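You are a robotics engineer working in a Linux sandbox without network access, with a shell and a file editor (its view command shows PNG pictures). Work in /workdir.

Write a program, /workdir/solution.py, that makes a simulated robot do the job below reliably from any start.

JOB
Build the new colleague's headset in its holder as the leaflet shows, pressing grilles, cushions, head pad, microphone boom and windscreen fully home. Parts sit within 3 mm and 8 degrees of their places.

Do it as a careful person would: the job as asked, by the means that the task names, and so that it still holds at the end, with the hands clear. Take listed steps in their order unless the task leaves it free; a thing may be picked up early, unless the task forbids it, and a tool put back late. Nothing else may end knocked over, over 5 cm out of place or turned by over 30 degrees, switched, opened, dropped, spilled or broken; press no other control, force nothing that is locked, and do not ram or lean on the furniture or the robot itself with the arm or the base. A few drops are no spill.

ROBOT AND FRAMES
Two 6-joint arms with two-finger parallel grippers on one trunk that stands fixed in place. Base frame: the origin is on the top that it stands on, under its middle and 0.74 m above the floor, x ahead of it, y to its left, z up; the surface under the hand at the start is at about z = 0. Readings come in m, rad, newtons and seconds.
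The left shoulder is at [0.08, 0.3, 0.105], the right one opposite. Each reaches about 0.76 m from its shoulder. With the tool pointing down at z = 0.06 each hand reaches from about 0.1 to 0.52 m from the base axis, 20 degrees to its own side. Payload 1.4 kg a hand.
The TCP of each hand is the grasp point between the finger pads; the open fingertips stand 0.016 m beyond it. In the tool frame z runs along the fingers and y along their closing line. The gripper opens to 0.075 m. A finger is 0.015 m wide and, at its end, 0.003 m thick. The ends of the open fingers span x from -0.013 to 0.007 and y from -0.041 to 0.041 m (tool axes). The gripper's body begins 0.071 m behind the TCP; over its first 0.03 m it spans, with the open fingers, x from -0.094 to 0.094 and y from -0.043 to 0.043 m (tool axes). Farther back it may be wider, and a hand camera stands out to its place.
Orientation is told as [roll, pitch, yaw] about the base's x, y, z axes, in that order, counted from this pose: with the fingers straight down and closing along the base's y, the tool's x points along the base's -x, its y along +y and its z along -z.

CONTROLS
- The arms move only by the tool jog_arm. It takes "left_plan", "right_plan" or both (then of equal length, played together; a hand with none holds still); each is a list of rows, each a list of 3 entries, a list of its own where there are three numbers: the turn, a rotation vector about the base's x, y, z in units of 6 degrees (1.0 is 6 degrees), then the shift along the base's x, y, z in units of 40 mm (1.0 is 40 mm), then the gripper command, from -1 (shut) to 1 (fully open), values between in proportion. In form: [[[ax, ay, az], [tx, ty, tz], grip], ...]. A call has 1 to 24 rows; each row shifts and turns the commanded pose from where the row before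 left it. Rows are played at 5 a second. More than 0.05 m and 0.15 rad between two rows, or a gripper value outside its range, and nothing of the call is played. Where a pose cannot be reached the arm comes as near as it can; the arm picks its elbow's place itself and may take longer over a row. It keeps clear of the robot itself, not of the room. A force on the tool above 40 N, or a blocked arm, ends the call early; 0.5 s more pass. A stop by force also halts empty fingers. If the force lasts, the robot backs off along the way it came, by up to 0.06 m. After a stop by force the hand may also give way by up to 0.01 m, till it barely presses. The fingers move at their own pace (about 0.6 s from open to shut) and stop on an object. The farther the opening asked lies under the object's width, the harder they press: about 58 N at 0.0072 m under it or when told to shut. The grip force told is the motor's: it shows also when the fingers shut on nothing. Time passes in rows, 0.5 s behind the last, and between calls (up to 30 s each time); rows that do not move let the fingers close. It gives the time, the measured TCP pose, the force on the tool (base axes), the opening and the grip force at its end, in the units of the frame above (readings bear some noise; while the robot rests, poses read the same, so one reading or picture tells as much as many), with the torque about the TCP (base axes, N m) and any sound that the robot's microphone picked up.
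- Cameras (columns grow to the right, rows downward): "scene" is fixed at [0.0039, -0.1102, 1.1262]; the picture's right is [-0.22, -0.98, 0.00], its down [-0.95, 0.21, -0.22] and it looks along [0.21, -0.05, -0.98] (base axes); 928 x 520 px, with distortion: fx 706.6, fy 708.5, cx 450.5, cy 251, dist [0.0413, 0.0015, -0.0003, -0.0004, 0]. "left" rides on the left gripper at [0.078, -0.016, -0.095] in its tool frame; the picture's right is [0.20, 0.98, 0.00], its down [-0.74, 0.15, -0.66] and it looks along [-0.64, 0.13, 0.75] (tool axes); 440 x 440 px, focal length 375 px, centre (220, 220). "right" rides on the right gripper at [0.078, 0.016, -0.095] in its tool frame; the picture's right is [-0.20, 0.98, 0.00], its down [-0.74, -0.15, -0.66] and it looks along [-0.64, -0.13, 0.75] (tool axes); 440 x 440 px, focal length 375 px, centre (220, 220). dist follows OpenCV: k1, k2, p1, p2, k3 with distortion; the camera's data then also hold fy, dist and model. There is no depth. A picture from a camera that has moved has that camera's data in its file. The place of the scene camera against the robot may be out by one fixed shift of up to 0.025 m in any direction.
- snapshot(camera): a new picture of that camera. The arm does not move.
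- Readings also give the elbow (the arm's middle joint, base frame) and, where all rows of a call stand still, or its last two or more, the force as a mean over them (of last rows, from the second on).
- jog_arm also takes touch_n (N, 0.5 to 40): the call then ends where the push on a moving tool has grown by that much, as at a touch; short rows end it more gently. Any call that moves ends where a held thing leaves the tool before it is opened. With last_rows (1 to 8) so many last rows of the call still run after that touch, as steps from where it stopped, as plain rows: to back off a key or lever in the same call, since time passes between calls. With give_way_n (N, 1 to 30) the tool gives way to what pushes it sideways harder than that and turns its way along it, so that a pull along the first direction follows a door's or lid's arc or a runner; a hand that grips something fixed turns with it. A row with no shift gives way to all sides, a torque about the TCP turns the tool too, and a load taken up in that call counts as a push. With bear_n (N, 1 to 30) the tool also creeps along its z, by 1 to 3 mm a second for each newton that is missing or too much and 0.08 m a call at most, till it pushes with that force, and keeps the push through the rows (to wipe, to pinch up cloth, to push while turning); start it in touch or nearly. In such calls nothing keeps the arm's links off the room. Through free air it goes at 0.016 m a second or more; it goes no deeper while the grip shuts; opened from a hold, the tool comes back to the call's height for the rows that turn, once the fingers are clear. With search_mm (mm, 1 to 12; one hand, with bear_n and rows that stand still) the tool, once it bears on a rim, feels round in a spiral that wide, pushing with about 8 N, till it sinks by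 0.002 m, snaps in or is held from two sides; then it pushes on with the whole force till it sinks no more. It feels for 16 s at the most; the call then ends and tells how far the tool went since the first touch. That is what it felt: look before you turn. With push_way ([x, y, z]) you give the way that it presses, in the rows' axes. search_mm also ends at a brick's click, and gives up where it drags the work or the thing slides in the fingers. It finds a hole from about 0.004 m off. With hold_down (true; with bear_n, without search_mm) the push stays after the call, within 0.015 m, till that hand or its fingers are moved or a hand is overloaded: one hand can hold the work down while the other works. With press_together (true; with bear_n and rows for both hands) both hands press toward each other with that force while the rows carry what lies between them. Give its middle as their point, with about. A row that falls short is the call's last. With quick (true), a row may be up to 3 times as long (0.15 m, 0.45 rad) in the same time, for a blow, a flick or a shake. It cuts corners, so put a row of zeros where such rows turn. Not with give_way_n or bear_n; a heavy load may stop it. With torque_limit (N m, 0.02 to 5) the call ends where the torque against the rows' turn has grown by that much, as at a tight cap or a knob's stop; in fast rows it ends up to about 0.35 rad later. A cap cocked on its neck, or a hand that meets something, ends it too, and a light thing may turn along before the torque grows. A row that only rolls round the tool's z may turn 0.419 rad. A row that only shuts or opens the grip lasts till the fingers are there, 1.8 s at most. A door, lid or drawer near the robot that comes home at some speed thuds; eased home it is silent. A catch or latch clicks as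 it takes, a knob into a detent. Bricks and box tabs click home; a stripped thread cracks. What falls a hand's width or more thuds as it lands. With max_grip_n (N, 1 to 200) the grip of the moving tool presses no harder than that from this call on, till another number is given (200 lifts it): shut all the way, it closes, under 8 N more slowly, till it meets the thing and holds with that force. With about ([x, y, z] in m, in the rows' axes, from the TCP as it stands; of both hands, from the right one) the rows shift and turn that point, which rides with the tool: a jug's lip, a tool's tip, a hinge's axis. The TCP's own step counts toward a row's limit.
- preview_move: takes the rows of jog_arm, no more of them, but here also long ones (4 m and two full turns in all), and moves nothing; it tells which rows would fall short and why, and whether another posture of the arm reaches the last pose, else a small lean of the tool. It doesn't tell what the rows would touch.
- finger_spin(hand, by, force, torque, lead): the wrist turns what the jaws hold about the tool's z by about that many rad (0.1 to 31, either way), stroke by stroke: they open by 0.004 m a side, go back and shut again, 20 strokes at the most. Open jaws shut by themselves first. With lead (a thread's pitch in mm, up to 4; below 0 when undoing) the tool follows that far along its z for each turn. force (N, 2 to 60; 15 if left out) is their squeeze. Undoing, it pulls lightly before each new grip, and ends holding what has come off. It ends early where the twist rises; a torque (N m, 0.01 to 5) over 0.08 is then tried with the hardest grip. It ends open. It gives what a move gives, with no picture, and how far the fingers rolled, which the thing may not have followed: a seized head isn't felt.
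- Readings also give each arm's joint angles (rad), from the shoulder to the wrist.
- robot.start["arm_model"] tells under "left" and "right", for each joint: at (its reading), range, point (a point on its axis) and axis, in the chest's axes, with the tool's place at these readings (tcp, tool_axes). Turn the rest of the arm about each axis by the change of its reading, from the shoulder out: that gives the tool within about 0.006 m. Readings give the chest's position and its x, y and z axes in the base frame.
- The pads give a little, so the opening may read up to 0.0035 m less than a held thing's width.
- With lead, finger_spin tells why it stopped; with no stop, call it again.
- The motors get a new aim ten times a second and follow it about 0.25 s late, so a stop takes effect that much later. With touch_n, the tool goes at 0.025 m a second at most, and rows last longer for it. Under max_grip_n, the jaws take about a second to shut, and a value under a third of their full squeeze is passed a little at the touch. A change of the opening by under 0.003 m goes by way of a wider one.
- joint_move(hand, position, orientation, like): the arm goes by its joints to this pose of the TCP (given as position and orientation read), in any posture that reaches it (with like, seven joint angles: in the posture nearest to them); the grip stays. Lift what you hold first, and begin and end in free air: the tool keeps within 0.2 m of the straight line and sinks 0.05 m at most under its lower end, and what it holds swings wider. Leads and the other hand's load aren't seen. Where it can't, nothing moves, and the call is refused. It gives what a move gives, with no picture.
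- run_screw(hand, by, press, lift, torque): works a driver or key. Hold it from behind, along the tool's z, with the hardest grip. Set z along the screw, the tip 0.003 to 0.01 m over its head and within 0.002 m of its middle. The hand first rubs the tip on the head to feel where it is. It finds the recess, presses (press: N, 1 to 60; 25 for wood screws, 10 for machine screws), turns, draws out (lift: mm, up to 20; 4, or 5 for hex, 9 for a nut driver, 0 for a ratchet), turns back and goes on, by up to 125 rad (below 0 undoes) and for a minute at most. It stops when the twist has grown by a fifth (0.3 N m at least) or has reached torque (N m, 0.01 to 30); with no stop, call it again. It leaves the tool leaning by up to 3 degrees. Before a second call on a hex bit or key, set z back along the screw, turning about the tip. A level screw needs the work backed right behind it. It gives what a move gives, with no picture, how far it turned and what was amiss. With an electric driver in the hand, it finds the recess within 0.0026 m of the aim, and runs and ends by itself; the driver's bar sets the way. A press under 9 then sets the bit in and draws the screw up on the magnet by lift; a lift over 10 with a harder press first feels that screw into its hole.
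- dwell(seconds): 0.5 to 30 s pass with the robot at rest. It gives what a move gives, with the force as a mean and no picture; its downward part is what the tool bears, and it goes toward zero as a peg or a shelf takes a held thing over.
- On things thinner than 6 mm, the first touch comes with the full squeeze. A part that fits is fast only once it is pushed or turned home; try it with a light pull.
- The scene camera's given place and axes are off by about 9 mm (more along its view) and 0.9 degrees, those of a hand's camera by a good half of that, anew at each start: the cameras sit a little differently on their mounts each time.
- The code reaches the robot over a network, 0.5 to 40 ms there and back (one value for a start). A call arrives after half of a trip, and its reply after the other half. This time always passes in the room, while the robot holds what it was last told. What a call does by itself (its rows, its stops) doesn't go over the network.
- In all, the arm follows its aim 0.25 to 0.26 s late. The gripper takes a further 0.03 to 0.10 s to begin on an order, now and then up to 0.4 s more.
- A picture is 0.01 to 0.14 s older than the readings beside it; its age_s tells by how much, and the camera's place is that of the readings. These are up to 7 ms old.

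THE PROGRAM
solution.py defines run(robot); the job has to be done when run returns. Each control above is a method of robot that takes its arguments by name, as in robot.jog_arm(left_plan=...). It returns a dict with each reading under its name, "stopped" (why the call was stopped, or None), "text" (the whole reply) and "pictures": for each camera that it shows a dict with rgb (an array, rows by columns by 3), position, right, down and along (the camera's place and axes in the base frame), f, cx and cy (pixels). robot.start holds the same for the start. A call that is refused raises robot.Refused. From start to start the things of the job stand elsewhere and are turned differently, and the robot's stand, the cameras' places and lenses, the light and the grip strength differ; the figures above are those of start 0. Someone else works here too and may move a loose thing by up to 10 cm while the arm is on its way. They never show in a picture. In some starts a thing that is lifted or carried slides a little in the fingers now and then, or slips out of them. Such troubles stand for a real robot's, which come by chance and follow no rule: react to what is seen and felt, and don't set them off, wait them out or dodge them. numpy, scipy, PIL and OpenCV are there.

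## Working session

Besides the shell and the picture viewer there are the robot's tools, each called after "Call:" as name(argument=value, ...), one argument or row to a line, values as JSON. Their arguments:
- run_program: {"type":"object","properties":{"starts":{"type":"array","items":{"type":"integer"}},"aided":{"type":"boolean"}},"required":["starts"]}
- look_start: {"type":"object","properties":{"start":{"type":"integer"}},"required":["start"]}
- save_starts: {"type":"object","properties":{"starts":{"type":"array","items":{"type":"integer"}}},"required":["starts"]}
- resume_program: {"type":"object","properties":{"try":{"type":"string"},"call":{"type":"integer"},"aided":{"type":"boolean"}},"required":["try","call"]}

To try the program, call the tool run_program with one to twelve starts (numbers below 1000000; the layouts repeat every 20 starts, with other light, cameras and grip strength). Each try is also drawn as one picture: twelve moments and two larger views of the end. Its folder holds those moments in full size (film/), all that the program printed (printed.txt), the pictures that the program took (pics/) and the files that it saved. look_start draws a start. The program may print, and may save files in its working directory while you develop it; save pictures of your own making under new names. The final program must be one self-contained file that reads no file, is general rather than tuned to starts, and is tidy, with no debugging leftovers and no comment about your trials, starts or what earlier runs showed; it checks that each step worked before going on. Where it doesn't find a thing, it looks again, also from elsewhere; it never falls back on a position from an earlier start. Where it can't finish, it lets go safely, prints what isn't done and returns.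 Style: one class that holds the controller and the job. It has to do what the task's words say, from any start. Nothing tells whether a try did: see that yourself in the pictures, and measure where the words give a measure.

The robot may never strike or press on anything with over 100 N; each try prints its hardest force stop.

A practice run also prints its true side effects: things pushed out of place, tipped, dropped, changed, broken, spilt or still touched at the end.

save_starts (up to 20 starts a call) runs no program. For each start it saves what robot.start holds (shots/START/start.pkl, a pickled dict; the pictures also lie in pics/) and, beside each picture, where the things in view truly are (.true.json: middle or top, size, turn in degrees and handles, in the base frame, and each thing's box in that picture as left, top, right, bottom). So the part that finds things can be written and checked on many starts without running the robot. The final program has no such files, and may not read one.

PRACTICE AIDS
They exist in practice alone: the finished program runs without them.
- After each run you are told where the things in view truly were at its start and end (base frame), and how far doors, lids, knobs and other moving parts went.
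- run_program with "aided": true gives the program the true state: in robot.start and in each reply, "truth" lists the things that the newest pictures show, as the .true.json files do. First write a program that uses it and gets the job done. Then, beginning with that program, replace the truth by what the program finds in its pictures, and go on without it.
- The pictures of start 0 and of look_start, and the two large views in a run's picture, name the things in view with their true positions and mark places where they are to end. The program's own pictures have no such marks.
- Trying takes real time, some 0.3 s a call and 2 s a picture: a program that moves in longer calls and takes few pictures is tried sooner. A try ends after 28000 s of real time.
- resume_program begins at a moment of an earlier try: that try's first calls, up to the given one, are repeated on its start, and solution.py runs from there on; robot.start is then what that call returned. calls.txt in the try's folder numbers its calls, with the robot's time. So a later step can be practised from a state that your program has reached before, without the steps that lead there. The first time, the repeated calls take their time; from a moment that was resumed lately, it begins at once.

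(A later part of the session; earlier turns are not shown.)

```bash
cd /workdir && cat src/6_handling.py
```

```text
    # ------------------------------------------------------------ finding parts

    def glance(self, point, span):
        """Surveys the table around a point with the hand that sees it best."""
        choices = [(arm, *self.outlooks(arm, point, span)) for arm in self.arms]
        for arm, poses, cost in sorted(choices, key=lambda choice: choice[2].min() + 0.5 * (not choice[0].calibrated)):
            self.prepare(arm)
            arm.grip = OPEN
            view = self.look_from(arm, poses, cost)
            if view is not None:
                return self.survey(view, arm)

    def prepare(self, arm):
        if not arm.calibrated and not self.calibrate(arm):
            raise RuntimeError(f"the {arm.name} hand's camera doesn't find the holder")

    def find(self, kind):
        """The loose parts of a kind. Follows the hints and searches the table by turns."""
        for turn_number in range(70):
            known = [p for p in self.loose if p.kind is kind]
            if any(p.sure for p in known):
                return [p for p in known if p.sure]
            if known and turn_number % 3 < 2:
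                hint = max(known, key=lambda p: p.score * self.random.uniform(0.6, 1))
                self.glance(hint.pose[:3, 3], 0.2)
                self.loose = [p for p in self.loose if p.sure or p.kind is not kind or distance(p.pose, hint.pose) > 0.03]
            else:
                self.search()
        raise RuntimeError(f"no {kind.name} was found")

    def search(self):
        """Looks where a part most likely lies unseen, and then at the whole table anew."""
        bare = cv2.erode(self.bare.reshape(TABLE_GRID).astype(np.uint8), np.ones((5, 5), np.uint8))
        table = cv2.fillConvexPoly(np.zeros(TABLE_GRID), cv2.convexHull(cv2.findNonZero(bare)), 1).ravel()
        x, y, _ = carry(inverse(self.holder()), TABLE).T
        likely = (table > 0) & (TABLE[:, 0] > -0.05) & ((x < 0.19) | (abs(y) > 0.2))
        free = (abs(self.radii(TABLE).min(0) - 0.415) < 0.36) & (gaps(self.solids(), TABLE + 0.01 * UP) > 0.005)
        odds = self.odds * np.where(likely, 1, 0.01) * free
        point = TABLE[(cv2.blur(odds.reshape(TABLE_GRID), (31, 31)).ravel() * odds ** 0.25).argmax()]
        self.odds[np.linalg.norm(TABLE - point, axis=1) < 0.05] *= 0.3
        self.glance(point, 0.27)
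        self.survey(self.overview())

    def miss(self, kind, point):
        """Notes that a part lies somewhere around this point."""
        self.odds += 10 * np.exp(-np.square((TABLE - point)[:, :2] / 0.09).sum(1))
        self.loose.append(Record(kind=kind, pose=flat(*point[:2], 0, kind.rest), score=1.0, sure=False))

    # ------------------------------------------------------------ planning

    def radii(self, points):
        """How far points lie from each arm's foot."""
        return np.array([np.linalg.norm(points[..., :2] - arm.model.point[0, :2], axis=-1) for arm in self.arms])

    def reach(self, arm, kind, T, opening, solids, back=0.04 * UP, grips=None, lean=np.pi / 2):
        """By grip and spin: the cost of having the fingers at a part that stands at T, and a step back from it."""
        tools = T @ kind.spins @ (kind.grips if grips is None else grips)[:, None]
        upright = -tools[..., 2, 2]
        return (self.rate(arm, tools, opening, solids) + self.rate(arm, shifted(tools, back), opening, solids)
                + np.where(upright > np.cos(lean), 4 - 4 * upright, np.inf) + 0.05 * self.effort(arm, tools))

    def reach_seat(self, arm, step, grips=None):
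        """By grip and spin: the cost of bringing a part to its seat. The camera should be able to see its nose."""
        H, grips = self.holder(), step.kind.grips if grips is None else grips
        back = -H[:3, :3] @ step.way * (step.stroke + 0.015)
        return (self.reach(arm, step.kind, H @ step.seat, step.kind.ajar, self.solids(frame=False), back, grips, step.lean)
                + 2 * np.linalg.norm(arm.model.point[0] - (H @ step.seat)[:3, 3]) + 1.5 * (grips[:, :3, 0] @ step.kind.nose < 0)[:, None])

    def takes(self, kind, T, solids):
        """By arm and grip: the cost of taking a part that stands at T."""
        return np.array([self.reach(arm, kind, T, kind.wide, solids).min(1) for arm in self.arms])

    def cheapest(self, cost, part, place=None):
        arm, grip = np.unravel_index(cost.argmin(), cost.shape)
        return Record(cost=cost.min(), arm=self.arms[arm], grip=part.kind.grips[grip], part=part, place=place)

    def plan(self, part, onward):
        """The cheapest way to take a part: for its seat at once, or to set it down in a handier place first.
        onward: by arm and grip, the cost of bringing it to its seat."""
        solids = self.solids(part)
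        take = self.takes(part.kind, part.pose, solids)
        plans = [self.cheapest(take + onward, part)]
        if plans[0].cost > onward.min() + 1 and np.isfinite(take).any():
            for T in self.free_places(part.kind, self.arms[onward.min(1).argmin()], solids):
                there = self.takes(part.kind, T, solids)
                plans.append(self.cheapest(take + there + (there + onward).min() + 0.3, part, T))
        return min(plans, key=lambda plan: plan.cost)

    def free_places(self, kind, arm, solids):
        """Poses on the bare table for a part, the handiest for this arm first."""
        size = int((kind.size[0] / 2 + 0.02) / CELL) * 2 + 1
        bare = cv2.blur(self.bare.reshape(TABLE_GRID).astype(float), (size, size))[::6, ::6].ravel()
        cells = TABLE.reshape(*TABLE_GRID, 3)[::6, ::6].reshape(-1, 3)
        room, radii = gaps(solids, cells) - kind.size[0] / 2, self.radii(cells)
        cost = (abs(radii[int(arm.side > 0)] - 0.3) + abs(np.minimum(radii[int(arm.side < 0)], 0.5) - 0.3)
                + 3 * np.maximum(0.06 - room, 0) + 0.5 * (1 - bare))
        order = [i for i in cost.argsort() if bare[i] > 0.8 and room[i] > 0.02][:12]
        return flat(*cells[order, :2].T[..., None], np.radians([0] if kind.round else ANY_TURN[::3]), kind.rest).reshape(-1, 4, 4)

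    def rakes(self, part, angle):
        """Poses of the shut hand that draw a part in this direction, and their cost: with the fingertips
        on the table behind it, or hooked over its top edge."""
        x, _, z = carry(flat(0, 0, heading(part.pose) - angle, part.kind.rest), np.vstack([p.points for p in part.kind.shape])).T
        slopes = np.tan(np.maximum(RAKE_TILTS, 0))
        behind = np.c_[x.min() - 0.008 - slopes * (z.max() - 0.004), 0 * slopes, 0.004 + 0 * slopes]
        hooked = 0 * behind + (x[z > z.max() - 0.003].min() - 0.005, 0, max(z.max() - 0.007, 0.004))
        swings = np.radians([0, 35, -35])[:, None, None]
        hands = spun(2, swings) @ spun(1, RAKE_TILTS) @ spun(2, np.radians([[90], [-90]])) @ DOWN @ pose(-TIPS)
        tools = flat(*part.pose[:2, 3], angle) @ pose(np.array([behind, hooked])[:, None, None]) @ hands
        return tools, np.reshape([0, 0.4], (2, 1, 1, 1)) + abs(swings) + 1 + tools[..., 2, 2]

    def plan_drag(self, part):
        """The cheapest way to slide a part over the table to where there is more room and an easier reach."""
        kind, solids, plans = part.kind, self.solids(part), []
        turns = spun(2, np.radians([0] if kind.round else [0, 40, -40]))
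        for angle in np.radians(np.arange(0, 360, 15)):
            ways = np.outer(np.linspace(0, 0.16, 17), spun(2, angle)[:3, 0])
            path = part.pose[:3, 3] + ways
            room = gaps(solids, path + 0.004 * UP) - kind.size[0] / 2
            blocked = np.maximum.accumulate(room < min(room[0] - 0.002, 0.008))
            cost = 8 * np.maximum(abs(self.radii(path).min(0) - 0.31) - 0.1, 0) + 25 * np.maximum(0.05 - room, 0)
            tools, strain = self.rakes(part, angle)
            for arm in self.arms:
                start = strain + sum(self.rate(arm, shifted(tools, z * UP), 0, solids) for z in (0, 0.03)) / 3
                for end in [end for end in (3, 6, 9, 12, 16) if not blocked[end] and np.isfinite(start).any()]:
                    best = start.argsort(None)[:20]
                    hands = tools.reshape(-1, 4, 4)[best]
                    total = start.flat[best] + sum(self.rate(arm, shifted(hands, k * ways[end]), 0, solids) for k in (0.5, 1)) / 3
                    plans.append(Record(cost=total.min() + cost[end] + 0.02 * end + self.random.uniform(0, 0.15),
                                        arm=arm, tool=hands[total.argmin()], way=ways[end]))
        plans = sorted(plans, key=lambda plan: plan.cost)[:30]
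        for plan in plans:
            plan.cost += 2 * np.mean([np.isinf(self.takes(kind, shifted(T, plan.way), solids)).all() for T in part.pose @ turns])
        return min(plans, key=lambda plan: plan.cost, default=Record(cost=np.inf))

    # ------------------------------------------------------------ handling parts

    def see_part(self, arm, kind):
        """Corrects the estimate by the part that lies before the fingers."""
        return self.learn(self.look(arm), kind.shape, lambda x: inverse(self.camera(arm, x)) @ self.part(x),
                          PART, spread((0.002, 0.002, 0.001), 0.05), 0.3)

    def see_held(self, arm, view):
        """Corrects the estimate by the part in the fingers, and blanks it out of the view."""
        def seen_as(x):
            return inverse(self.eye(arm, x)) @ self.part(x)

        self.loosen(PART, spread((0.0002, 0.00005, 0.0002), (0.003, 0.01, 0.005)))
        seen = self.learn(self.blank_before(view, arm.held, self.tool(arm) @ self.part()), arm.held.shape, seen_as,
                          PART, spread((0.003, 0.0003, 0.003), (0.03, 0.12, 0.03)))
        view.hidden = view.hidden | grown(paint(view, arm.held.shape, seen_as(self.x)), 3)
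        return seen

    def hover(self, arm, part, T, opening):
        """Goes to T and looks whether a part still lies where it was seen. If so, that is now the part at hand."""
        arm.grip = opening
        if not self.travel(arm, T):
            return False
        if abs(self.width(arm) - opening) > 0.002:
            self.set_grip(arm, opening)
        self.loose = [p for p in self.loose if p.kind is not part.kind or distance(p.pose, part.pose) > 0.015]
        self.survey(self.look(arm), arm)
        near = [p for p in self.loose if p.kind is part.kind and p.sure and distance(p.pose, part.pose) < 0.015]
        if not near:
            self.miss(part.kind, part.pose[:3, 3])
            return False
        self.part_anchor = near[0].pose
        self.forget(PART, spread((0.005, 0.005, 0.0002), (0.002, 0.002, 0.1)))
        return True

    def strike_off(self, kind):
        """Takes the part at hand off the list of loose parts."""
        self.loose = [p for p in self.loose if p.kind is not kind or distance(p.pose, self.part()) > 0.02]

    def drag(self, part):
        """Slides a part that can't be taken where it lies."""
        kind, plan = part.kind, self.plan_drag(part)
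        if not np.isfinite(plan.cost):
            raise RuntimeError(f"the {kind.name} lies out of reach")
        arm, over = plan.arm, (kind.size[2] + 0.012 - carry(plan.tool, [TIPS])[0, 2]) * UP
        self.prepare(arm)
        middle = (part.pose[:3, 3] - carry(plan.tool, [TIPS])[0]) * (0.5, 0.5, 0)
        if self.hover(arm, part, shifted(plan.tool, middle + over + 0.015 * UP), 0) and self.see_part(arm, kind):
            start = shifted(plan.tool, (self.part() - part.pose)[:3, 3])
            self.steer(arm, shifted(start, over))
            for share in np.linspace(0, 1, 2 + int(np.linalg.norm(plan.way) / 0.02)):
                self.press(arm, shifted(start, share * plan.way), TIPS, -0.5 * UP)
            self.relax(arm)
            self.steer(arm, shifted(start, plan.way + over + 0.02 * UP))
            self.strike_off(kind)
            self.miss(kind, self.part()[:3, 3] + plan.way)

    def pick(self, arm, part, grip):
        """Takes a loose part with this grip. False if it isn't where it was seen, or wasn't caught."""
        kind = part.kind
        self.prepare(arm)
        spin = kind.spins[self.reach(arm, kind, part.pose, kind.wide, self.solids(part), grips=grip[None]).argmin()]
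        if not self.hover(arm, part, shifted(part.pose @ spin @ grip, (kind.size[2] + 0.03) * UP), kind.wide):
            return False
        turns = np.linalg.norm(step_between(self.part() @ kind.spins @ grip, self.tool(arm))[:, 3:], axis=1)
        return turns.min() < 0.25 and self.grasp(arm, kind, kind.spins[turns.argmin()] @ grip)

    def grasp(self, arm, kind, grip):
        """Comes down on the part at hand, guided by the camera, shuts the fingers and lifts it."""
        there = all(self.steer(arm, shifted(self.part() @ grip, height * UP)) and self.see_part(arm, kind)
                    for height in (kind.size[2] + 0.01, 0.003))
        there = there and (self.part()[2, 3] > 0.02 or self.feel_table(arm)) and self.steer(arm, self.part() @ grip)
        for _ in range(4 * there):
            if self.trim(arm, self.part() @ grip, PADS, -UP, 0.0015, 0.001):
                break
        if not there or distance(self.tool(arm), self.part() @ grip) > 0.004:
            arm.barred.append(self.solve(arm, self.part() @ grip)[0])
            self.lift(arm)
            return False
        slip = step_between(inverse(grip), inverse(self.tool(arm)) @ self.part())
        self.set_grip(arm, 0, max_grip_n=30)
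        self.strike_off(kind)
        if not self.holds(arm, kind):
            self.miss(kind, self.part()[:3, 3])
            self.let_go(arm, kind.wide)
            return False
        arm.held, self.part_anchor = kind, nudge(inverse(grip), slip * (1, 0, 1, kind.round, 1, kind.round))
        self.forget(PART, spread((0.001, 0.0005, 0.0006), (0.015, 0.03, 0.03)))
        self.lift(arm)
        return self.see_held(arm, self.look(arm))

    def let_go(self, arm, opening):
        """Opens the fingers, less wide where they meet something, and draws them up."""
        arm.held, shut = None, self.width(arm)
        self.set_grip(arm, opening)
        if self.width(arm) < opening - 0.0009:
            self.set_grip(arm, (shut + self.width(arm)) / 2 + 0.0005)
        self.lift(arm)

    def put_down(self, arm, places):
        """Sets the held part down on the table, at the first of these places that it gets to."""
        kind = arm.held
        for T in places:
            cost = self.reach(arm, kind, shifted(T, 0.005 * UP), kind.wide, self.solids(), grips=inverse(self.part())[None])[0]
            T = T @ kind.spins[cost.argmin()]
            if np.isfinite(cost.min()) and self.travel(arm, shifted(T @ inverse(self.part()), 0.035 * UP)):
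                self.see_held(arm, self.look(arm))
                self.steer(arm, shifted(T @ inverse(self.part()), 0.004 * UP))
                self.press(arm, T @ inverse(self.part()), self.part()[:3, 3], -2 * UP)
                self.relax(arm)
                self.loose.append(Record(kind=kind, pose=flat(*(self.tool(arm) @ self.part())[:2, 3], heading(T), kind.rest),
                                         score=1.0, sure=True))
                return self.let_go(arm, kind.wide)
        raise RuntimeError(f"the {kind.name} can't be set down")

    def empty_hands(self):
        for arm in self.arms:
            if arm.held is not None:
                self.put_down(arm, self.free_places(arm.held, arm, self.solids()))

    def follow_drop(self, arm):
        """Draws a hand up from where its part left it, and notes where to look for that."""
        kind, arm.held, point = arm.held, None, (self.tool(arm) @ self.part())[:3, 3]
        self.lift(arm)
        self.miss(kind, point)

    def fetch(self, step, noise):
        """Does the next thing that it takes to get a step's part into a hand. Gives the arm once that is done."""
        onward = np.array([self.reach_seat(arm, step).min(1) for arm in self.arms])
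        onward += self.random.uniform(0, noise, onward.shape)
        plan = min((self.plan(part, onward) for part in self.find(step.kind)), key=lambda plan: plan.cost)
        if not np.isfinite(plan.cost):
            self.drag(plan.part)
        elif self.pick(plan.arm, plan.part, plan.grip):
            if plan.place is None:
                return plan.arm
            self.put_down(plan.arm, [plan.place, *self.free_places(step.kind, plan.arm, self.solids())])
```

```bash
cd /workdir && cat src/7_building.py src/9_run.py devrun.py shim.py tr.sh ed.py mkstate.py svlib.py
```

```text
    # ------------------------------------------------------------ building

    def see_work(self, arm):
        """Looks at the held part and at the headset in one picture."""
        view = self.look(arm)
        return self.see_held(arm, view) and self.see_holder(arm, view)

    def aim_at(self, step, seat, back):
        """The tool's pose with the held part this far before its seat."""
        return self.holder() @ shifted(seat, -step.way * back) @ inverse(self.part())

    def nose(self, step):
        """The held part's leading end in the tool's frame."""
        return carry(self.part(), [step.kind.nose])[0]

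    def short_of(self, arm, step):
        """How far the held part still has to go."""
        return (step.seat - inverse(self.holder()) @ self.tool(arm) @ self.part())[:3, 3] @ step.way

    def unlatched(self):
        """How many of the mounted parts' catches are open, by the sounds heard."""
        return sum(s.snaps for s in self.mounted) - self.snaps + self.pops

    def line_up(self, arm, step, seat):
        """Brings the held part's nose just before its seat's mouth."""
        way = self.holder()[:3, :3] @ step.way
        self.steer(arm, self.aim_at(step, seat, step.stroke + 0.003))
        for tolerance in (0.0007, 0.0008, 0.0009, 0.001, 0.0012, 0.0014, 0.0016):
            if not self.see_work(arm):
                return False
            if self.trim(arm, self.aim_at(step, seat, step.stroke + 0.002), self.nose(step), way, tolerance, 0.002):
                break
        return distance(self.tool(arm), self.aim_at(step, seat, step.stroke + 0.002)) < 0.005

    def push_home(self, arm, step, seat):
        """Pushes the held part in, harder each time it sticks, till it snaps or, if it only rests there, is down."""
        way, snaps, stuck = self.holder()[:3, :3] @ step.way, self.snaps, 0
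        for _ in range(len(step.forces) + 6):
            short, force, nose = self.short_of(arm, step), step.forces[stuck], self.nose(step)
            if force > 10 and short > step.stroke - 0.001:
                return False
            rock = step.wobble * (stuck > 2) * np.array([0, np.cos(2.4 * stuck), np.sin(2.4 * stuck)])
            aim = self.aim_at(step, seat @ pose(step.kind.nose, turn(rock)) @ pose(-step.kind.nose), max(short - 0.008, min(short, 0) - 0.002))
            self.press(arm, aim, nose, way * force)
            if self.snaps > snaps:
                return True
            self.loosen(HOLDER, spread((0.0003, 0.0003, 0), (0, 0, 0.003)))
            self.see_work(arm)
            if self.short_of(arm, step) < 0.0013 and (not step.snaps or force > 8 and not step.wobble):
                return True
            stuck += short - self.short_of(arm, step) < 0.003
            if stuck == len(step.forces):
                break
        return not step.wobble and self.short_of(arm, step) < 0.0017

    def mount(self, arm, step):
        """Puts the held part into its seat and lets go. False if it didn't get there."""
        kind = step.kind
        cost = self.reach_seat(arm, step, inverse(self.part())[None])[0]
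        seat = step.seat @ kind.spins[cost.argmin()]
        if not (np.isfinite(cost.min()) and self.travel(arm, self.aim_at(step, seat, step.stroke + 0.018))):
            return False
        for _ in range(4):
            home = self.see_work(arm) and self.line_up(arm, step, seat) and self.push_home(arm, step, seat)
            self.relax(arm)
            if home:
                self.let_go(arm, kind.ajar)
                self.loosen(HOLDER, spread((0.0005, 0.0005, 0), (0, 0, 0.005)))
                return self.check(arm, step, seat)
            self.steer(arm, self.aim_at(step, seat, step.stroke + 0.012), 0.005)
        return False

    def check(self, arm, step, seat):
        """Looks whether the part that was let go sits in its seat."""
        view = self.look(arm)
        self.mounted.append(step)
        self.see_holder(arm, view)
        self.mounted.pop()
        T = self.holder() @ seat
        view = self.blank_before(view, step.kind, T)
        fits = [free_fit(view, step.kind.shape, start, spread((0.002, 0.002, 0.001), (0.03, 0.03, 0.1)), 4) for start in shifted(T, AROUND)]
        found = max(fits, key=lambda f: f.support)
        self.checked = (found.support, found.count, step_between(T, laid_flat(view, found.pose, T[2, 3])) * 1000)
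        return True

    def poke(self, step):
        """Presses a mounted part on with the fingertips till a catch snaps."""
        H, solids, snaps = self.holder(), self.solids(frame=False), self.snaps
        way, leans = H[:3, :3] @ step.way, np.radians([0, 12, -12, 24, -24])
        hands = (spun(2, heading(H) + np.radians([[90], [-90]])) @ spun(1, leans) @ DOWN @ pose(-TIPS)).reshape(-1, 4, 4)
        tools = shifted(hands, carry(H @ step.seat, [step.poke[:3]])[0])
        cost = np.array([self.rate(arm, shifted(tools, -0.012 * way), step.poke[3], solids) + 4 * tools[:, 2, 2]
                         + 2 * np.linalg.norm(arm.model.point[0] - H[:3, 3]) for arm in self.arms])
        which, best = np.unravel_index(cost.argmin(), cost.shape)
        arm, tool = self.arms[which], inverse(H) @ tools[best]
        self.prepare(arm)
        arm.grip = step.poke[3]
        if np.isfinite(cost.min()) and self.travel(arm, shifted(self.holder() @ tool, 0.02 * (UP - way))):
            self.see_holder(arm, self.look(arm))
            self.steer(arm, shifted(self.holder() @ tool, -0.006 * way))
            for force in sorted(set(step.forces))[1:]:
                if self.snaps == snaps:
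                    self.press(arm, self.holder() @ tool, TIPS, way * force)
            self.relax(arm)
            self.steer(arm, shifted(self.holder() @ tool, -0.006 * way))
            self.lift(arm)

    def fasten(self):
        """Presses the mounted parts home again, the latest first, as long as a catch is open."""
        for step in [s for s in self.mounted[::-1] if s.snaps] * 2:
            if self.unlatched() > 0:
                self.poke(step)
        if self.unlatched() > 0:
            print("One of these parts wasn't heard to snap in:", ", ".join(s.kind.name for s in self.mounted if s.snaps))
        self.snaps += self.unlatched()

    def carry_out(self, step):
        for attempt in range(30):
            try:
                self.empty_hands()
                self.fasten()
                arm = self.fetch(step, 0.03 * attempt)
                if arm is not None and self.mount(arm, step):
                    return self.mounted.append(step)
            except InterruptedError as drop:
                self.follow_drop(*drop.args)
        raise RuntimeError(f"the {step.kind.name} doesn't get into its place")

    def build(self):
        try:
            self.get_bearings()
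            for step in STEPS:
                self.carry_out(step)
            self.fasten()
        except (RuntimeError, self.robot.Refused) as trouble:
            print(f"Stopped: {trouble}. Not mounted:", ", ".join(s.kind.name for s in STEPS[len(self.mounted):]))
        try:
            self.empty_hands()
            for arm in self.arms:
                self.park(arm)
        except (RuntimeError, InterruptedError, self.robot.Refused) as trouble:
            print(f"The hands aren't clear: {trouble}")


def run(robot):
    HeadsetBuilder(robot).build()
"""Dev shim: records every call for offline replay, logs fits."""
import sys,pickle,shutil,os,time,traceback; sys.path.insert(0,'/workdir')
import numpy as np
np.set_printoptions(precision=3,suppress=True,linewidth=200)
class Recorder:
    def __init__(s,robot):
        s.r=robot; s.start=robot.start; s.Refused=robot.Refused; s.calls=[]; shutil.copy('/workdir/headset.py','headset_used.py')
    def __getattr__(s,name):
        def call(**kw):
            r=getattr(s.r,name)(**kw)
            s.calls.append((name,kw,{k:({c:{a:b for a,b in p.items() if a!='rgb'} for c,p in v.items()} if k=='pictures' else v) for k,v in r.items() if k!='text' or r.get('stopped')}))
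            return r
        return call
    def save(s): pickle.dump((s.start,s.calls),open('calls.pkl','wb'))
def piclist(folder,calls):
    import glob
    f=sorted((p for p in glob.glob(folder+'/pics/*.png') if not os.path.basename(p).startswith('000')),key=lambda p:int(os.path.basename(p).split('_')[0]))
    k=[i+1 for i,c in enumerate(calls) if c[0]=='snapshot']
    return dict(zip(k,f[-len(k):] if len(f)>len(k) else f))
class Replay:
    Refused=type('Refused',(Exception,),{})
    def __init__(s,folder):
        s.folder=folder; s.start,s.all=pickle.load(open(folder+'/calls.pkl','rb')); s.calls=[]; s.pics=piclist(folder,s.all)
    def __getattr__(s,name):
        import cv2
        def call(**kw):
            if len(s.calls)>=len(s.all): raise SystemExit
            n,k,r=s.all[len(s.calls)]; s.calls.append((n,k,r))
            if n!=name: print('DIVERGED at',len(s.calls),n,name); raise SystemExit
            r=dict(r); r['pictures']={c:{**p,'rgb':cv2.imread(s.pics[len(s.calls)])[...,::-1].copy()} for c,p in r.get('pictures',{}).items()}
            return r
        return call
def traced(H,robot,out):
    """Subclass of the builder that writes what it does to out."""
    B=H.HeadsetBuilder; last={}
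    def log(*a): print(f'[{len(robot.calls)}]',*a,file=out,flush=True)
    if not hasattr(H,'_bf'): H._bf=H.best_fit
    def bf(*a): last['f']=H._bf(*a); last['a']=a; last.setdefault('all',[]).append((last['f'],a)); return last['f']
    H.best_fit=bf
    class T(B):
        def learn(s,view,shape,seen_as,*a,**k):
            last['all']=[]; x0=s.x.copy(); G=seen_as(s.x); ok=B.learn(s,view,shape,seen_as,*a,**k); N=seen_as(s.x)
            f,last['a']=min(last['all'],key=lambda fa:np.linalg.norm(H.step_between(fa[0].pose,N)*(1,1,1,.03,.03,.03))) if ok else max(last['all'],key=lambda fa:fa[0].support); d=H.step_between(G,f.pose)*1000
            log('  learn',sys._getframe(1).f_code.co_name,('ok' if f is last['all'][0][0] else 'WIDE %.2f'%last['all'][0][0].support) if ok else 'NO','sup %.2f n %d surp %.0f'%(f.support,f.count,f.surprise),d.round(1))
            if hasattr(T,'hook'): T.hook(s,view,shape,f,ok,sys._getframe(1).f_code.co_name)
            return ok
        def play(s,arm,aims,*a,**k):
            try: ok=B.play(s,arm,aims,*a,**k)
            except InterruptedError:
                log('  DROP',arm.held.name,s.reading['stopped'],'w %.1f'%(s.width(arm)*1000),(s.tool(arm)@s.part())[:3,3],'inH',(H.inverse(s.holder())@s.tool(arm)@s.part())[:3,3],s.reading.get('heard','')); raise
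            if s.reading.get('heard'): log('  HEARD',s.reading['heard'])
            if not ok: log('  PLAY CUT',s.reading['stopped'],[(k,v) for k,v in s.reading.items() if 'reach' in k])
            return ok
        def press(s,arm,T,point,force):
            r=B.press(s,arm,T,point,force); log('  press %.0f'%np.linalg.norm(force),'F',np.round(s.reading[arm.name+'_ft_force'],1)); return r
        def see_work(s,arm):
            r=B.see_work(s,arm); st=H.STEPS[len(s.mounted)]
            if arm.held is not None:
                e=H.step_between(st.seat@st.kind.spins,H.inverse(s.holder())@s.tool(arm)@s.part()); e=e[np.linalg.norm(e[:,3:],axis=1).argmin()]
                log('  work',r,(e*1000).round(1),'w %.1f'%(s.width(arm)*1000))
            return r
        def feel_table(s,arm):
            z=s.tool(arm,s.x*1)[2,3]; x0=s.x.copy(); r=B.feel_table(s,arm); log('  FEEL',r,'shift %.1f'%((s.tool(arm,x0)[2,3]-s.tool(arm)[2,3])*1000),'tip now %.1f'%(H.carry(s.tool(arm),[H.TIPS])[0,2]*1000),'F',s.robot.calls[-2][2][arm.name+'_ft_force'],'mount',((s.x-x0)[arm.first+H.MOUNT[:3]]*1000).round(1)); return r
        def check(s,arm,step,seat):
            r=B.check(s,arm,step,seat)
            if hasattr(s,'checked'): log('  CHECK',step.kind.name,'%.2f %d'%s.checked[:2],s.checked[2].round(1))
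            return r
        def mount(s,arm,step):
            if 'calls.pkl' not in os.listdir('.') and os.path.basename(os.getcwd())!='tmp': dump(s,'s%d_%d'%(len(s.mounted),len(robot.calls)),False)
            return T._mount(s,arm,step)
    def wrap(name):
        f=getattr(B,name)
        def g(s,*a,**k):
            d=' '.join(getattr(getattr(v,'kind',v),'name','') for v in a if not isinstance(v,(np.ndarray,list))); log('>',name,d); r=f(s,*a,**k)
            if isinstance(r,(bool,np.bool_,float,str)) or r is None: log('<',name,r)
            return r
        setattr(T,'_mount' if name=='mount' else name,g)
    for n in TRACE:
        if hasattr(B,n): wrap(n)
    T.log=staticmethod(log); T.last=last
    return T
TRACE='poke calibrate glance search pick drag put_down mount line_up push_home follow_drop rummage flip carry_out'.split()
def go(robot,job,**more):
    import headset as H
    R=Recorder(robot); T=traced(H,R,open('trace.txt','w')); t=time.process_time()
    try: job(T(R))
    except RuntimeError as e: print('ERR',e)
    finally: R.save(); print('cpu %.0f'%(time.process_time()-t))

def dump(b,name,say=True):
    """Saves the builder's state for resume_program (call number = len(calls)+base)."""
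    import headset as H
    class P(pickle.Pickler):
        def persistent_id(s,o):
            for i,k in enumerate(H.KINDS):
                if o is k: return ('k',i)
            for i,k in enumerate(H.STEPS):
                if o is k: return ('s',i)
    P(open(name+'.state','wb')).dump({k:v for k,v in vars(b).items() if k!='robot'}); b.log('STATE',name)
    if say: print('state',name,'at call',len(b.robot.calls))
def restore(b,path):
    import headset as H
    class U(pickle.Unpickler):
        def persistent_load(s,p): return (H.KINDS if p[0]=='k' else H.STEPS)[p[1]]
    vars(b).update(U(open(path,'rb')).load())
def truth(b,name,near=None):
    """True place of the named thing in the newest pictures of an aided run."""
    for n,k,r in b.robot.calls[::-1]:
        if n=='snapshot' and 'truth' in r:
            t=[t for t in r['truth'] if t['name']==name]
            return t
import sys; sys.path.insert(0,'/workdir')
from devrun import *
def job(b):
    b.build()
def run(robot): go(robot,job)
#!/bin/sh
# tr.sh RUN first last : compact trace
awk -v a=${2:-0} -v z=${3:-99999} '{n=substr($1,2)+0} n>=a&&n<=z' runs/$1/trace.txt | grep -v "learn see_held ok\|learn see_holder ok\|< glance\|< search\|> search\|STATE\|> line_up\|> push_home\|< line_up True\|> check" | sed 's/  */ /g; s/hand out of reach, approached as far as the arm can//' | cut -c1-150 | awk '/> glance/{g=g" "$1; next} {if(g!=""){print "glance" g; g=""} print} END{if(g!="")print "glance" g}'
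import glob
def P(f): return glob.glob("/workdir/src/%s*"%f)[0]
def sub(f,a,b):
    s=open(P(f)).read(); assert s.count(a)==1,(f,s.count(a),a); open(P(f),'w').write(s.replace(a,b))
def span(f,a,b,new):
    s=open(P(f)).read(); i=s.index(a); j=s.index(b,i) if b else len(s); open(P(f),'w').write(s[:i]+new+s[j:])
"""python3 mkstate.py RUN call...: replays a try with the code it ran and saves the builder's state before the call after these."""
import sys,io,os,importlib.util
folder='/workdir/runs/'+sys.argv[1]; calls=sorted(map(int,sys.argv[2:]))
spec=importlib.util.spec_from_file_location('headset',folder+'/headset_used.py'); H=importlib.util.module_from_spec(spec); sys.modules['headset']=H; spec.loader.exec_module(H)
from devrun import *
class R2(Replay):
    def __getattr__(s,name):
        f=Replay.__getattr__(s,name)
        def g(**kw):
            if len(s.calls) in calls: dump(s.b,folder+'/at%d'%len(s.calls))
            if len(s.calls)>=calls[-1]: raise SystemExit
            return f(**kw)
        return g
R=R2(folder); os.chdir('/tmp'); R.b=traced(H,R,io.StringIO())(R)
R.b.build()
if len(R.calls) in calls: dump(R.b,folder+'/at%d'%len(R.calls))
from devview import *
import headset as H
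def load(run):
    return pickle.load(open(f'runs/{run}/surveys.pkl','rb'))
def builder(st,it):
    b=H.HeadsetBuilder(H.Record(start=st)); b.reading={**st,**it['reading']}; b.x[:len(it['x'])]=it['x']; b.holder_anchor=it['holder']; b.leaflet=it['leaflet']; b.mounted=H.STEPS[:it['mounted']]
    v=H.Record(**{**vars(it['view']),'rgb':it['view'].rgb.astype(np.float32)})
    return b,v,{'left':b.arms[0],'right':b.arms[1],None:None}[it['arm']]
def crop_fit(v,shape,T,half=45,size=330,label=''):
    e=outline(v,shape,T); uv=pixels(v,carry(T,e.points)); c=pixels(v,carry(T,np.vstack([p.points for p in shape])).mean(0)); k=size/(2*half)
    M=np.array([[k,0,size/2-k*c[0]],[0,k,size/2-k*c[1]]]); im=cv2.warpAffine(gam(v.rgb.astype(np.uint8)[...,::-1].copy()),M,(size,size),flags=cv2.INTER_CUBIC)
    if len(uv):
        off,w=nearest_edges(v,uv,e,1.2)
        for p,o,ww in zip(uv@M[:,:2].T+M[:,2],off,w): cv2.circle(im,(int(p[0]),int(p[1])),1,(0,255,0) if ww*np.exp(-.5*(o/.8)**2)>.4 else (0,0,255),-1)
    im=im[::-1,::-1].copy(); cv2.putText(im,label,(3,14),0,.5,(0,255,255),1); return im
```

```bash
cd /workdir && ls runs | tail -12; awk '{n=substr($1,2)+0} n>=85&&n<=200' runs/033_start7/trace.txt | cut -c1-140 | sed 's/  */ /g'
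```

```text
031_start29
031_start3
031_start7
032_start12
033_start10
033_start12
033_start15
033_start16
033_start25
033_start29
033_start7
033_start8
[86] < glance None
[86] > pick right battery
[90] learn see_part ok sup 0.60 n 63 surp 0 [ 0.1 0.1 0.2 -0.1 -5.4 6.1]
[92] learn see_part ok sup 0.65 n 68 surp 0 [-0.1 -0.3 -0.4 0.1 2.7 -2.7]
[93] press 2 F [ 0.2 -1.1 6.8]
[94] FEEL True shift 0.1 tip now 0.3 F [0.2, -1.1, 6.8] mount [ 0. -0. -0.]
[98] learn see_held ok sup 0.60 n 26 surp 1 [ 0.3 0.5 0.7 9.2 -6.4 3.7]
[98] < pick True
[98] STATE s1_98
[98] > mount right battery
[100] learn see_held ok sup 0.56 n 26 surp 0 [-0. -0. -0.1 -0.8 0.9 -0.5]
[100] learn see_holder ok sup 0.66 n 473 surp 1 [-0.2 -0.8 0.4 -0.8 2.1 -6.7]
[100] work True [ 0.2 -0.9 20.7 7.6 -1.5 -12.2] w 12.0
[100] > line_up right battery
[102] learn see_held ok sup 0.56 n 26 surp 0 [ 0. -0. -0.3 -5.4 0.6 0.2]
[102] learn see_holder ok sup 0.63 n 458 surp 1 [ 0.1 -0.8 -0.1 -0.6 0.5 -2. ]
[102] work True [-0.3 0.1 9.2 -5.1 -2.8 3.2] w 12.0
[104] learn see_held WIDE 0.49 sup 0.55 n 22 surp 0 [ -0. 0.3 -0.6 -30.1 4.9 -0.2]
[104] learn see_holder ok sup 0.63 n 443 surp 2 [-1. -0.7 0. -0.2 -1.5 -2.7]
[104] work True [ -2.7 1.6 7. -28.6 10.9 6.3] w 12.0
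[106] learn see_held ok sup 0.55 n 28 surp 0 [ 0. -0. 0.2 -2.1 -0.6 -1.7]
[106] learn see_holder ok sup 0.65 n 470 surp 0 [-0.2 -0.4 -0.1 -0.7 -0.2 -0.9]
[106] work True [ 0.8 -1.8 8.5 -21.8 -17.1 -2.8] w 12.0
[108] learn see_held ok sup 0.59 n 24 surp 0 [ 0. 0. -0.1 -5.4 1.3 -0.4]
[108] learn see_holder ok sup 0.60 n 452 surp 9 [ 1.5 -0.1 -0. -0.7 5. -1.5]
[108] work True [ 0.8 0.6 6.3 -12.4 -15.3 -6. ] w 12.0
[110] learn see_held WIDE 0.50 sup 0.57 n 28 surp 0 [ -0. 0. -0.6 -38.2 3.8 3.2]
[110] learn see_holder ok sup 0.60 n 432 surp 5 [ 1. -0.1 -0.1 -0.5 3.8 -1.6]
[110] work True [ -1. 1.9 5.7 -49.7 -3.8 3.2] w 12.0
[112] learn see_held WIDE 0.34 sup 0.44 n 28 surp 0 [ 0.1 0.1 0.7 27.5 -2.9 -2.6]
[112] learn see_holder ok sup 0.58 n 488 surp 4 [ 0.6 -0.5 -0.2 -0.5 3.8 -3.5]
[112] work True [ 0.5 -2.7 5.8 10.2 -14. -12.5] w 12.0
[114] learn see_held ok sup 0.45 n 28 surp 0 [ 0. -0. -0.1 11.8 -4.1 -0.4]
[114] learn see_holder ok sup 0.59 n 480 surp 2 [-0.3 -0.4 -0.2 0.1 1.9 -4.4]
[114] work True [ 0.4 -2.2 5.7 9.9 -5.7 -8.1] w 12.0
[115] < line_up True
[115] > push_home right battery
[116] press 0 F [ 0.9 -1. 6. ]
[117] learn see_held ok sup 0.49 n 28 surp 0 [ 0. -0. 0.1 10.2 -1.4 -2.2]
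[117] learn see_holder ok sup 0.63 n 473 surp 4 [ 0.8 -0.2 0.1 -0.6 4.3 -4. ]
[117] work True [ 0.5 -2. 5.3 5.2 -11.5 -9.9] w 12.0
[118] press 2 F [ 0.6 -0.2 8.3]
[119] learn see_held ok sup 0.48 n 27 surp 0 [ 0. 0. -0.1 3.5 -2. -1.9]
[119] learn see_holder ok sup 0.64 n 473 surp 2 [ 0.2 -0.1 0.3 -0.6 2.1 -3.5]
[119] work True [ 0.5 -1.9 5.2 4.1 -9.1 -7.8] w 12.0
[120] press 4 F [ 1.4 -1.2 9.8]
[121] learn see_held ok sup 0.50 n 27 surp 0 [-0. 0. -0.1 4.8 -0.4 0.1]
[121] learn see_holder ok sup 0.63 n 467 surp 1 [-0.3 -0.1 0.6 -0.4 -0.9 -1.4]
[121] work True [ 0.5 -1.8 5. 3.4 -11. -7.8] w 12.0
[121] < push_home False
[124] learn see_held ok sup 0.47 n 27 surp 0 [-0. -0.1 0.2 2.6 -0.1 -2.2]
[124] learn see_holder ok sup 0.65 n 484 surp 0 [ 0.2 -0.3 -0.5 -0.4 1.5 -1.2]
[124] work True [ 1.7 -2.2 19.3 -0.4 -11.3 -5.2] w 12.0
[124] > line_up right battery
[126] learn see_held ok sup 0.56 n 28 surp 0 [-0. 0. -0.1 -8.6 0.7 -0.2]
[126] learn see_holder ok sup 0.64 n 453 surp 0 [-0.2 0.1 0. -0.6 -0.1 -0.4]
[126] work True [ 0.9 -0.1 8.4 -10.2 -5.5 1.4] w 12.0
[128] learn see_held ok sup 0.56 n 28 surp 0 [-0. 0. -0.1 -6.2 0.2 0.2]
[128] learn see_holder ok sup 0.66 n 453 surp 0 [-0.1 -0.1 0.1 -0.5 -0.5 -0.2]
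[128] work True [ 0.3 0.2 6.2 -17.9 -0.1 10.4] w 12.0
[130] learn see_held WIDE 0.42 sup 0.56 n 28 surp 0 [ -0.1 0.1 -1.4 -47.7 3.7 7.3]
[130] learn see_holder ok sup 0.63 n 436 surp 0 [-0.1 0.3 0.2 -0.6 -0.8 0.7]
[130] work True [ 0.6 1.7 5.3 -66.5 1.7 2.8] w 12.0
[132] learn see_held ok sup 0.44 n 29 surp 0 [ 0. 0. 0.4 -8.1 -3.8 0.1]
[132] learn see_holder ok sup 0.65 n 483 surp 0 [-0.2 -0.3 -0.2 0.1 -0. -1.1]
[132] work True [ -0. -1.1 6.4 -34.9 -0.8 -8.5] w 12.0
[134] learn see_held ok sup 0.60 n 27 surp 0 [ 0. 0. 0.7 11.7 0.9 -1.5]
[134] learn see_holder ok sup 0.64 n 447 surp 1 [-0.5 -0.1 -0.1 0.1 -1.3 -0.5]
[134] work True [ 0.1 2.2 5.2 0.4 -9.5 -4.3] w 12.0
[136] learn see_held WIDE 0.34 sup 0.65 n 27 surp 1 [ -0. -0.1 0.5 108.5 -15.6 -15.7]
[136] learn see_holder ok sup 0.63 n 447 surp 0 [-0.2 0.1 0.2 -0.4 -0.9 0.2]
[136] work True [ 0.4 1.8 3.1 112.4 -6.7 0.2] w 12.0
[138] learn see_held WIDE 0.42 sup 0.49 n 27 surp 0 [ -0.1 0.1 -1. -42.4 7.5 3.7]
[138] learn see_holder ok sup 0.64 n 452 surp 0 [-0. -0.1 0.1 -0.5 0.7 -1.5]
[138] work True [-1.1 0.8 6.3 -4.5 8.2 8. ] w 12.0
[139] < line_up True
[139] > push_home right battery
[140] press 0 F [0.7 0.2 4.9]
[141] learn see_held WIDE 0.40 sup 0.62 n 26 surp 0 [ 0. 0. 0.3 101.3 -18.7 -15.5]
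[141] learn see_holder ok sup 0.63 n 435 surp 3 [ 0.3 1.3 1.1 -1.6 -0.5 1.9]
[141] work True [ 0.1 1.9 3. 116.4 -7.3 -2.3] w 12.0
[142] press 2 F [-0.3 -0.7 5.4]
[143] learn see_held WIDE 0.00 sup 0.37 n 17 surp 3 [ 0.9 4.8 0.2 63.9 -13.1 -6.6]
[143] learn see_holder ok sup 0.60 n 425 surp 0 [ 0.1 0. 0.3 -0.6 -0.2 -0. ]
[143] work True [ 0.2 -1.3 7.2 74.7 -9.5 -5. ] w 12.0
[144] press 4 F [ 0.9 -0.9 7.8]
[145] learn see_held ok sup 0.36 n 17 surp 0 [ 0. 0.1 0.1 8.9 -1.6 -0.6]
[145] learn see_holder ok sup 0.54 n 416 surp 1 [-0.4 -0.6 0.1 0.7 -0.5 -2.1]
[145] work True [ 0.4 -1.2 7.8 4.2 -15.8 -2.3] w 12.0
[145] < push_home False
[148] learn see_held ok sup 0.35 n 17 surp 0 [ 0. 0.1 0.1 3.5 -0.7 0.2]
[148] learn see_holder ok sup 0.58 n 414 surp 0 [ 0.2 0.4 0.2 -0.9 0.5 0.5]
[148] work True [ 2.8 -0. 16.7 2.7 -12.7 -1.5] w 12.0
[148] > line_up right battery
[150] learn see_held WIDE 0.35 sup 0.48 n 18 surp 0 [ -0.1 -0.7 0.2 80.6 -17.7 -10.5]
[150] learn see_holder ok sup 0.57 n 423 surp 0 [-0.2 -0.3 0. 0.3 0.1 -1.4]
[150] work True [ 3.5 -1.3 12.7 78.7 -15.3 -3.5] w 12.0
[152] learn see_held WIDE 0.34 sup 0.46 n 17 surp 0 [ -0.1 -0.7 0.1 69.9 -14.4 -7.9]
[152] learn see_holder ok sup 0.55 n 420 surp 0 [-0.3 -0.3 0. 0.3 -0.6 -1.1]
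[152] work True [ 3.6 -1. 12.6 97.3 -11.6 7.5] w 12.0
[154] learn see_held WIDE 0.37 sup 0.59 n 17 surp 2 [ -0.4 -1.7 -0.9 188.7 -41.7 -22.6]
[154] learn see_holder ok sup 0.52 n 399 surp 2 [-0.7 0.2 0.4 -0.4 -2.7 0.8]
[154] work True [ 0.1 0.8 7.2 230.7 13.1 9.2] w 12.0
[156] learn see_held ok sup 0.39 n 17 surp 0 [0.1 0.1 0.3 0.4 4.3 2.6]
[156] learn see_holder ok sup 0.52 n 376 surp 0 [-0. -0.2 -0.1 0.4 0.2 0.6]
[156] work True [ 0.3 -3.7 8.6 64.6 3.9 11.4] w 12.0
[158] learn see_held NO sup 0.00 n 0 surp 0 [0. 0. 0. 0. 0. 0.]
[158] work False [ 1.5 -6.8 8.7 -8. 2.4 4.2] w 12.0
[158] < line_up False
[161] learn see_held WIDE 0.13 sup 0.44 n 17 surp 1 [ -0. 0.1 -0.1 87.5 -17.3 -10.5]
[161] learn see_holder WIDE 0.33 sup 0.48 n 457 surp 2 [-0.5 0.4 -0.1 -1.8 -9.2 5.9]
[161] work True [-0.2 0.4 12.3 89. 4.6 6.9] w 12.0
[161] > line_up right battery
[163] learn see_held NO sup 0.00 n 0 surp 0 [0. 0. 0. 0. 0. 0.]
[163] work False [ 1. -1.1 9.9 -4.2 -16.7 5.9] w 12.0
[163] < line_up False
[165] < mount False
[165] > put_down right
[168] learn see_held ok sup 0.37 n 17 surp 0 [ -0. -0.1 -0.3 -10.5 1.6 -1. ]
[170] press 2 F [-0.5 -5.2 12. ]
[173] < put_down None
[173] > pick right battery
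[177] learn see_part ok sup 0.51 n 63 surp 0 [-0.2 0.4 -0.1 -0.6 7.3 -7.8]
[179] learn see_part ok sup 0.57 n 69 surp 0 [ 0.2 0. -0.6 -0.9 -1.7 3.6]
[180] press 2 F [-0.3 1.4 8.6]
[181] FEEL True shift 2.0 tip now 1.1 F [-0.3, 1.4, 8.6] mount [ 0. -0. -0.1]
[189] learn see_held WIDE 0.04 sup 0.60 n 23 surp 1 [ 0.3 2.5 -0.5 -19.3 4.2 2.7]
[189] < pick True
[189] STATE s1_189
[189] > mount right battery
[192] learn see_held ok sup 0.56 n 23 surp 0 [ -0. 0. -0.7 -14. 1.2 2.7]
[192] learn see_holder ok sup 0.65 n 430 surp 5 [-2.1 0.3 2.2 0. -9.6 1. ]
[192] work True [ 1.9 3.6 20.5 -13. -6.4 10.7] w 12.2
[192] > line_up right battery
[194] learn see_held WIDE 0.36 sup 0.52 n 24 surp 0 [ -0.1 0.3 -1.8 -48.9 7.4 3.9]
[194] learn see_holder ok sup 0.63 n 419 surp 1 [-0.7 0.2 0.8 -0.2 -3.2 0.5]
[194] work True [ -0.5 2.6 6.4 -48.6 1.6 1. ] w 12.2
[196] learn see_held ok sup 0.51 n 23 surp 0 [ 0. 0. 0.3 -5.6 1.2 -2.1]
[196] learn see_holder ok sup 0.66 n 455 surp 2 [-0.2 -1.2 -0.4 -0. 1.4 -4.3]
[196] work True [ -1.5 -0.3 4.3 -27. -11.9 -3.9] w 12.2
[198] learn see_held ok sup 0.59 n 20 surp 0 [ 0.1 0. 0.4 9.9 -2.1 -2.7]
[198] learn see_holder ok sup 0.63 n 431 surp 6 [ 0.9 -1. -0.8 -0.1 5.3 -4.5]
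[198] work True [-0.2 1.1 3.2 -7. -6.6 -3.5] w 12.2
[200] learn see_held ok sup 0.54 n 23 surp 0 [ 0. -0. 0.1 -1.4 -0.5 -1. ]
[200] learn see_holder ok sup 0.64 n 441 surp 2 [ 0.1 -1. -0.8 0.5 1.1 -1.2]
[200] work True [ -1.8 0.6 4.6 -16.3 -6.3 -6.7] w 12.2
```

```bash
cd /workdir && cat pics.py collect.py devview.py | head -90
```

```text
"""python3 pics.py RUN half call call...: the hand pictures at or after these calls, turned upright, cropped round the fingertips."""
import pickle,sys,os
from devrun import piclist
from tools import *
f=sys.argv[1]; h=int(sys.argv[2]); st,c=pickle.load(open(f+'/calls.pkl','rb')); P=piclist(f,c); ks=sorted(P); ims=[]
for k in sys.argv[3:]:
    k=min([j for j in ks if j>=int(k)] or [ks[-1]]); im=gam(cv2.imread(P[k]))
    if 'scene' not in P[k]: im=im[::-1,::-1]; y=min(245,440-h); im=im[y-h:y+h,220-h:220+h]
    im=cv2.resize(im,(330,330),interpolation=cv2.INTER_CUBIC); cv2.putText(im,str(k),(3,14),0,.5,(0,255,0),1); ims.append(im)
if os.path.exists('v/a.png'): os.remove('v/a.png')
montage(ims,min(4,len(ims)),'v/a.png')
"""python3 collect.py RUN...: replays tries and stores every fit (view, shape kind, expected pose, doubt, fitted pose) in RUN/fits.pkl"""
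import sys,io,os,importlib.util
from devrun import *
import headset as H
def collect(folder):
    R=Replay(folder); out=io.StringIO(); T=traced(H,R,out); items=[]
    def hook(s,view,shape,f,ok,name):
        kind=[k.name for k in H.KINDS if k.shape is shape]
        v=H.Record(**{**vars(view),'rgb':view.rgb.astype(np.uint8),'colours':None})
        items.append(dict(call=len(R.calls),name=name,kind=kind[0] if kind else None,view=v,pose=f.pose,guess=T.last['a'][2],doubt=T.last['a'][3],support=f.support,ok=ok,mounted=len(s.mounted)))
    T.hook=staticmethod(hook)
    spec=importlib.util.spec_from_file_location('sol',folder+'/solution.py'); m=importlib.util.module_from_spec(spec); spec.loader.exec_module(m)
    os.chdir('/tmp'); R.pics={k:'/workdir/'+v for k,v in R.pics.items()}; so=sys.stdout; sys.stdout=io.StringIO()
    try: m.job(T(R))
    except (SystemExit,RuntimeError): pass
    finally: sys.stdout=so; os.chdir('/workdir')
    pickle.dump(items,open(folder+'/fits.pkl','wb')); print(folder,len(items))
for f in sys.argv[1:]: collect(f)
from headset import *
import pickle,json,time
from tools import montage,gam,crop
np.set_printoptions(precision=3,suppress=True,linewidth=200)
NAMES={'radio board':BOARD,'headset battery':BATTERY,'speaker':SPEAKER,'speaker grille':GRILLE,'ear cushion':CUSHION,'head pad':PAD,'microphone boom':BOOM,'foam windscreen':WINDSCREEN}
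def classes(v):
    C=colours(v); im=np.full(v.rgb.shape,(255,0,255),np.uint8)
    for n,c in (('pale',(180,230,255)),('grey',(170,170,170)),('table',(230,200,160)),('dark',(0,0,0)),('green',(0,200,0)),('blue',(255,0,0)),('orange',(0,140,255)),('red',(0,0,220))): im[C[n]]=c
    return im
def label(im,v,T,text,c=(0,255,255)):
    u=pixels(v,carry(inverse(v.camera),[T[:3,3]]))[0].astype(int); cv2.putText(im,text,(int(u[0]),int(u[1])),0,.4,c,1)
def draw(v,shape,T,im=None,scale=1,c=(255,0,255),g=.7):
    e=outline(v,shape,T); uv=pixels(v,carry(T,e.points))
    if im is None: im=cv2.resize(gam(v.rgb[...,::-1],g),None,fx=scale,fy=scale,interpolation=cv2.INTER_CUBIC)
    for u in uv: cv2.circle(im,tuple(int(x) for x in np.round(((u+0.5)*scale-0.5)*4)),3,c,-1,shift=2)
    return im
```

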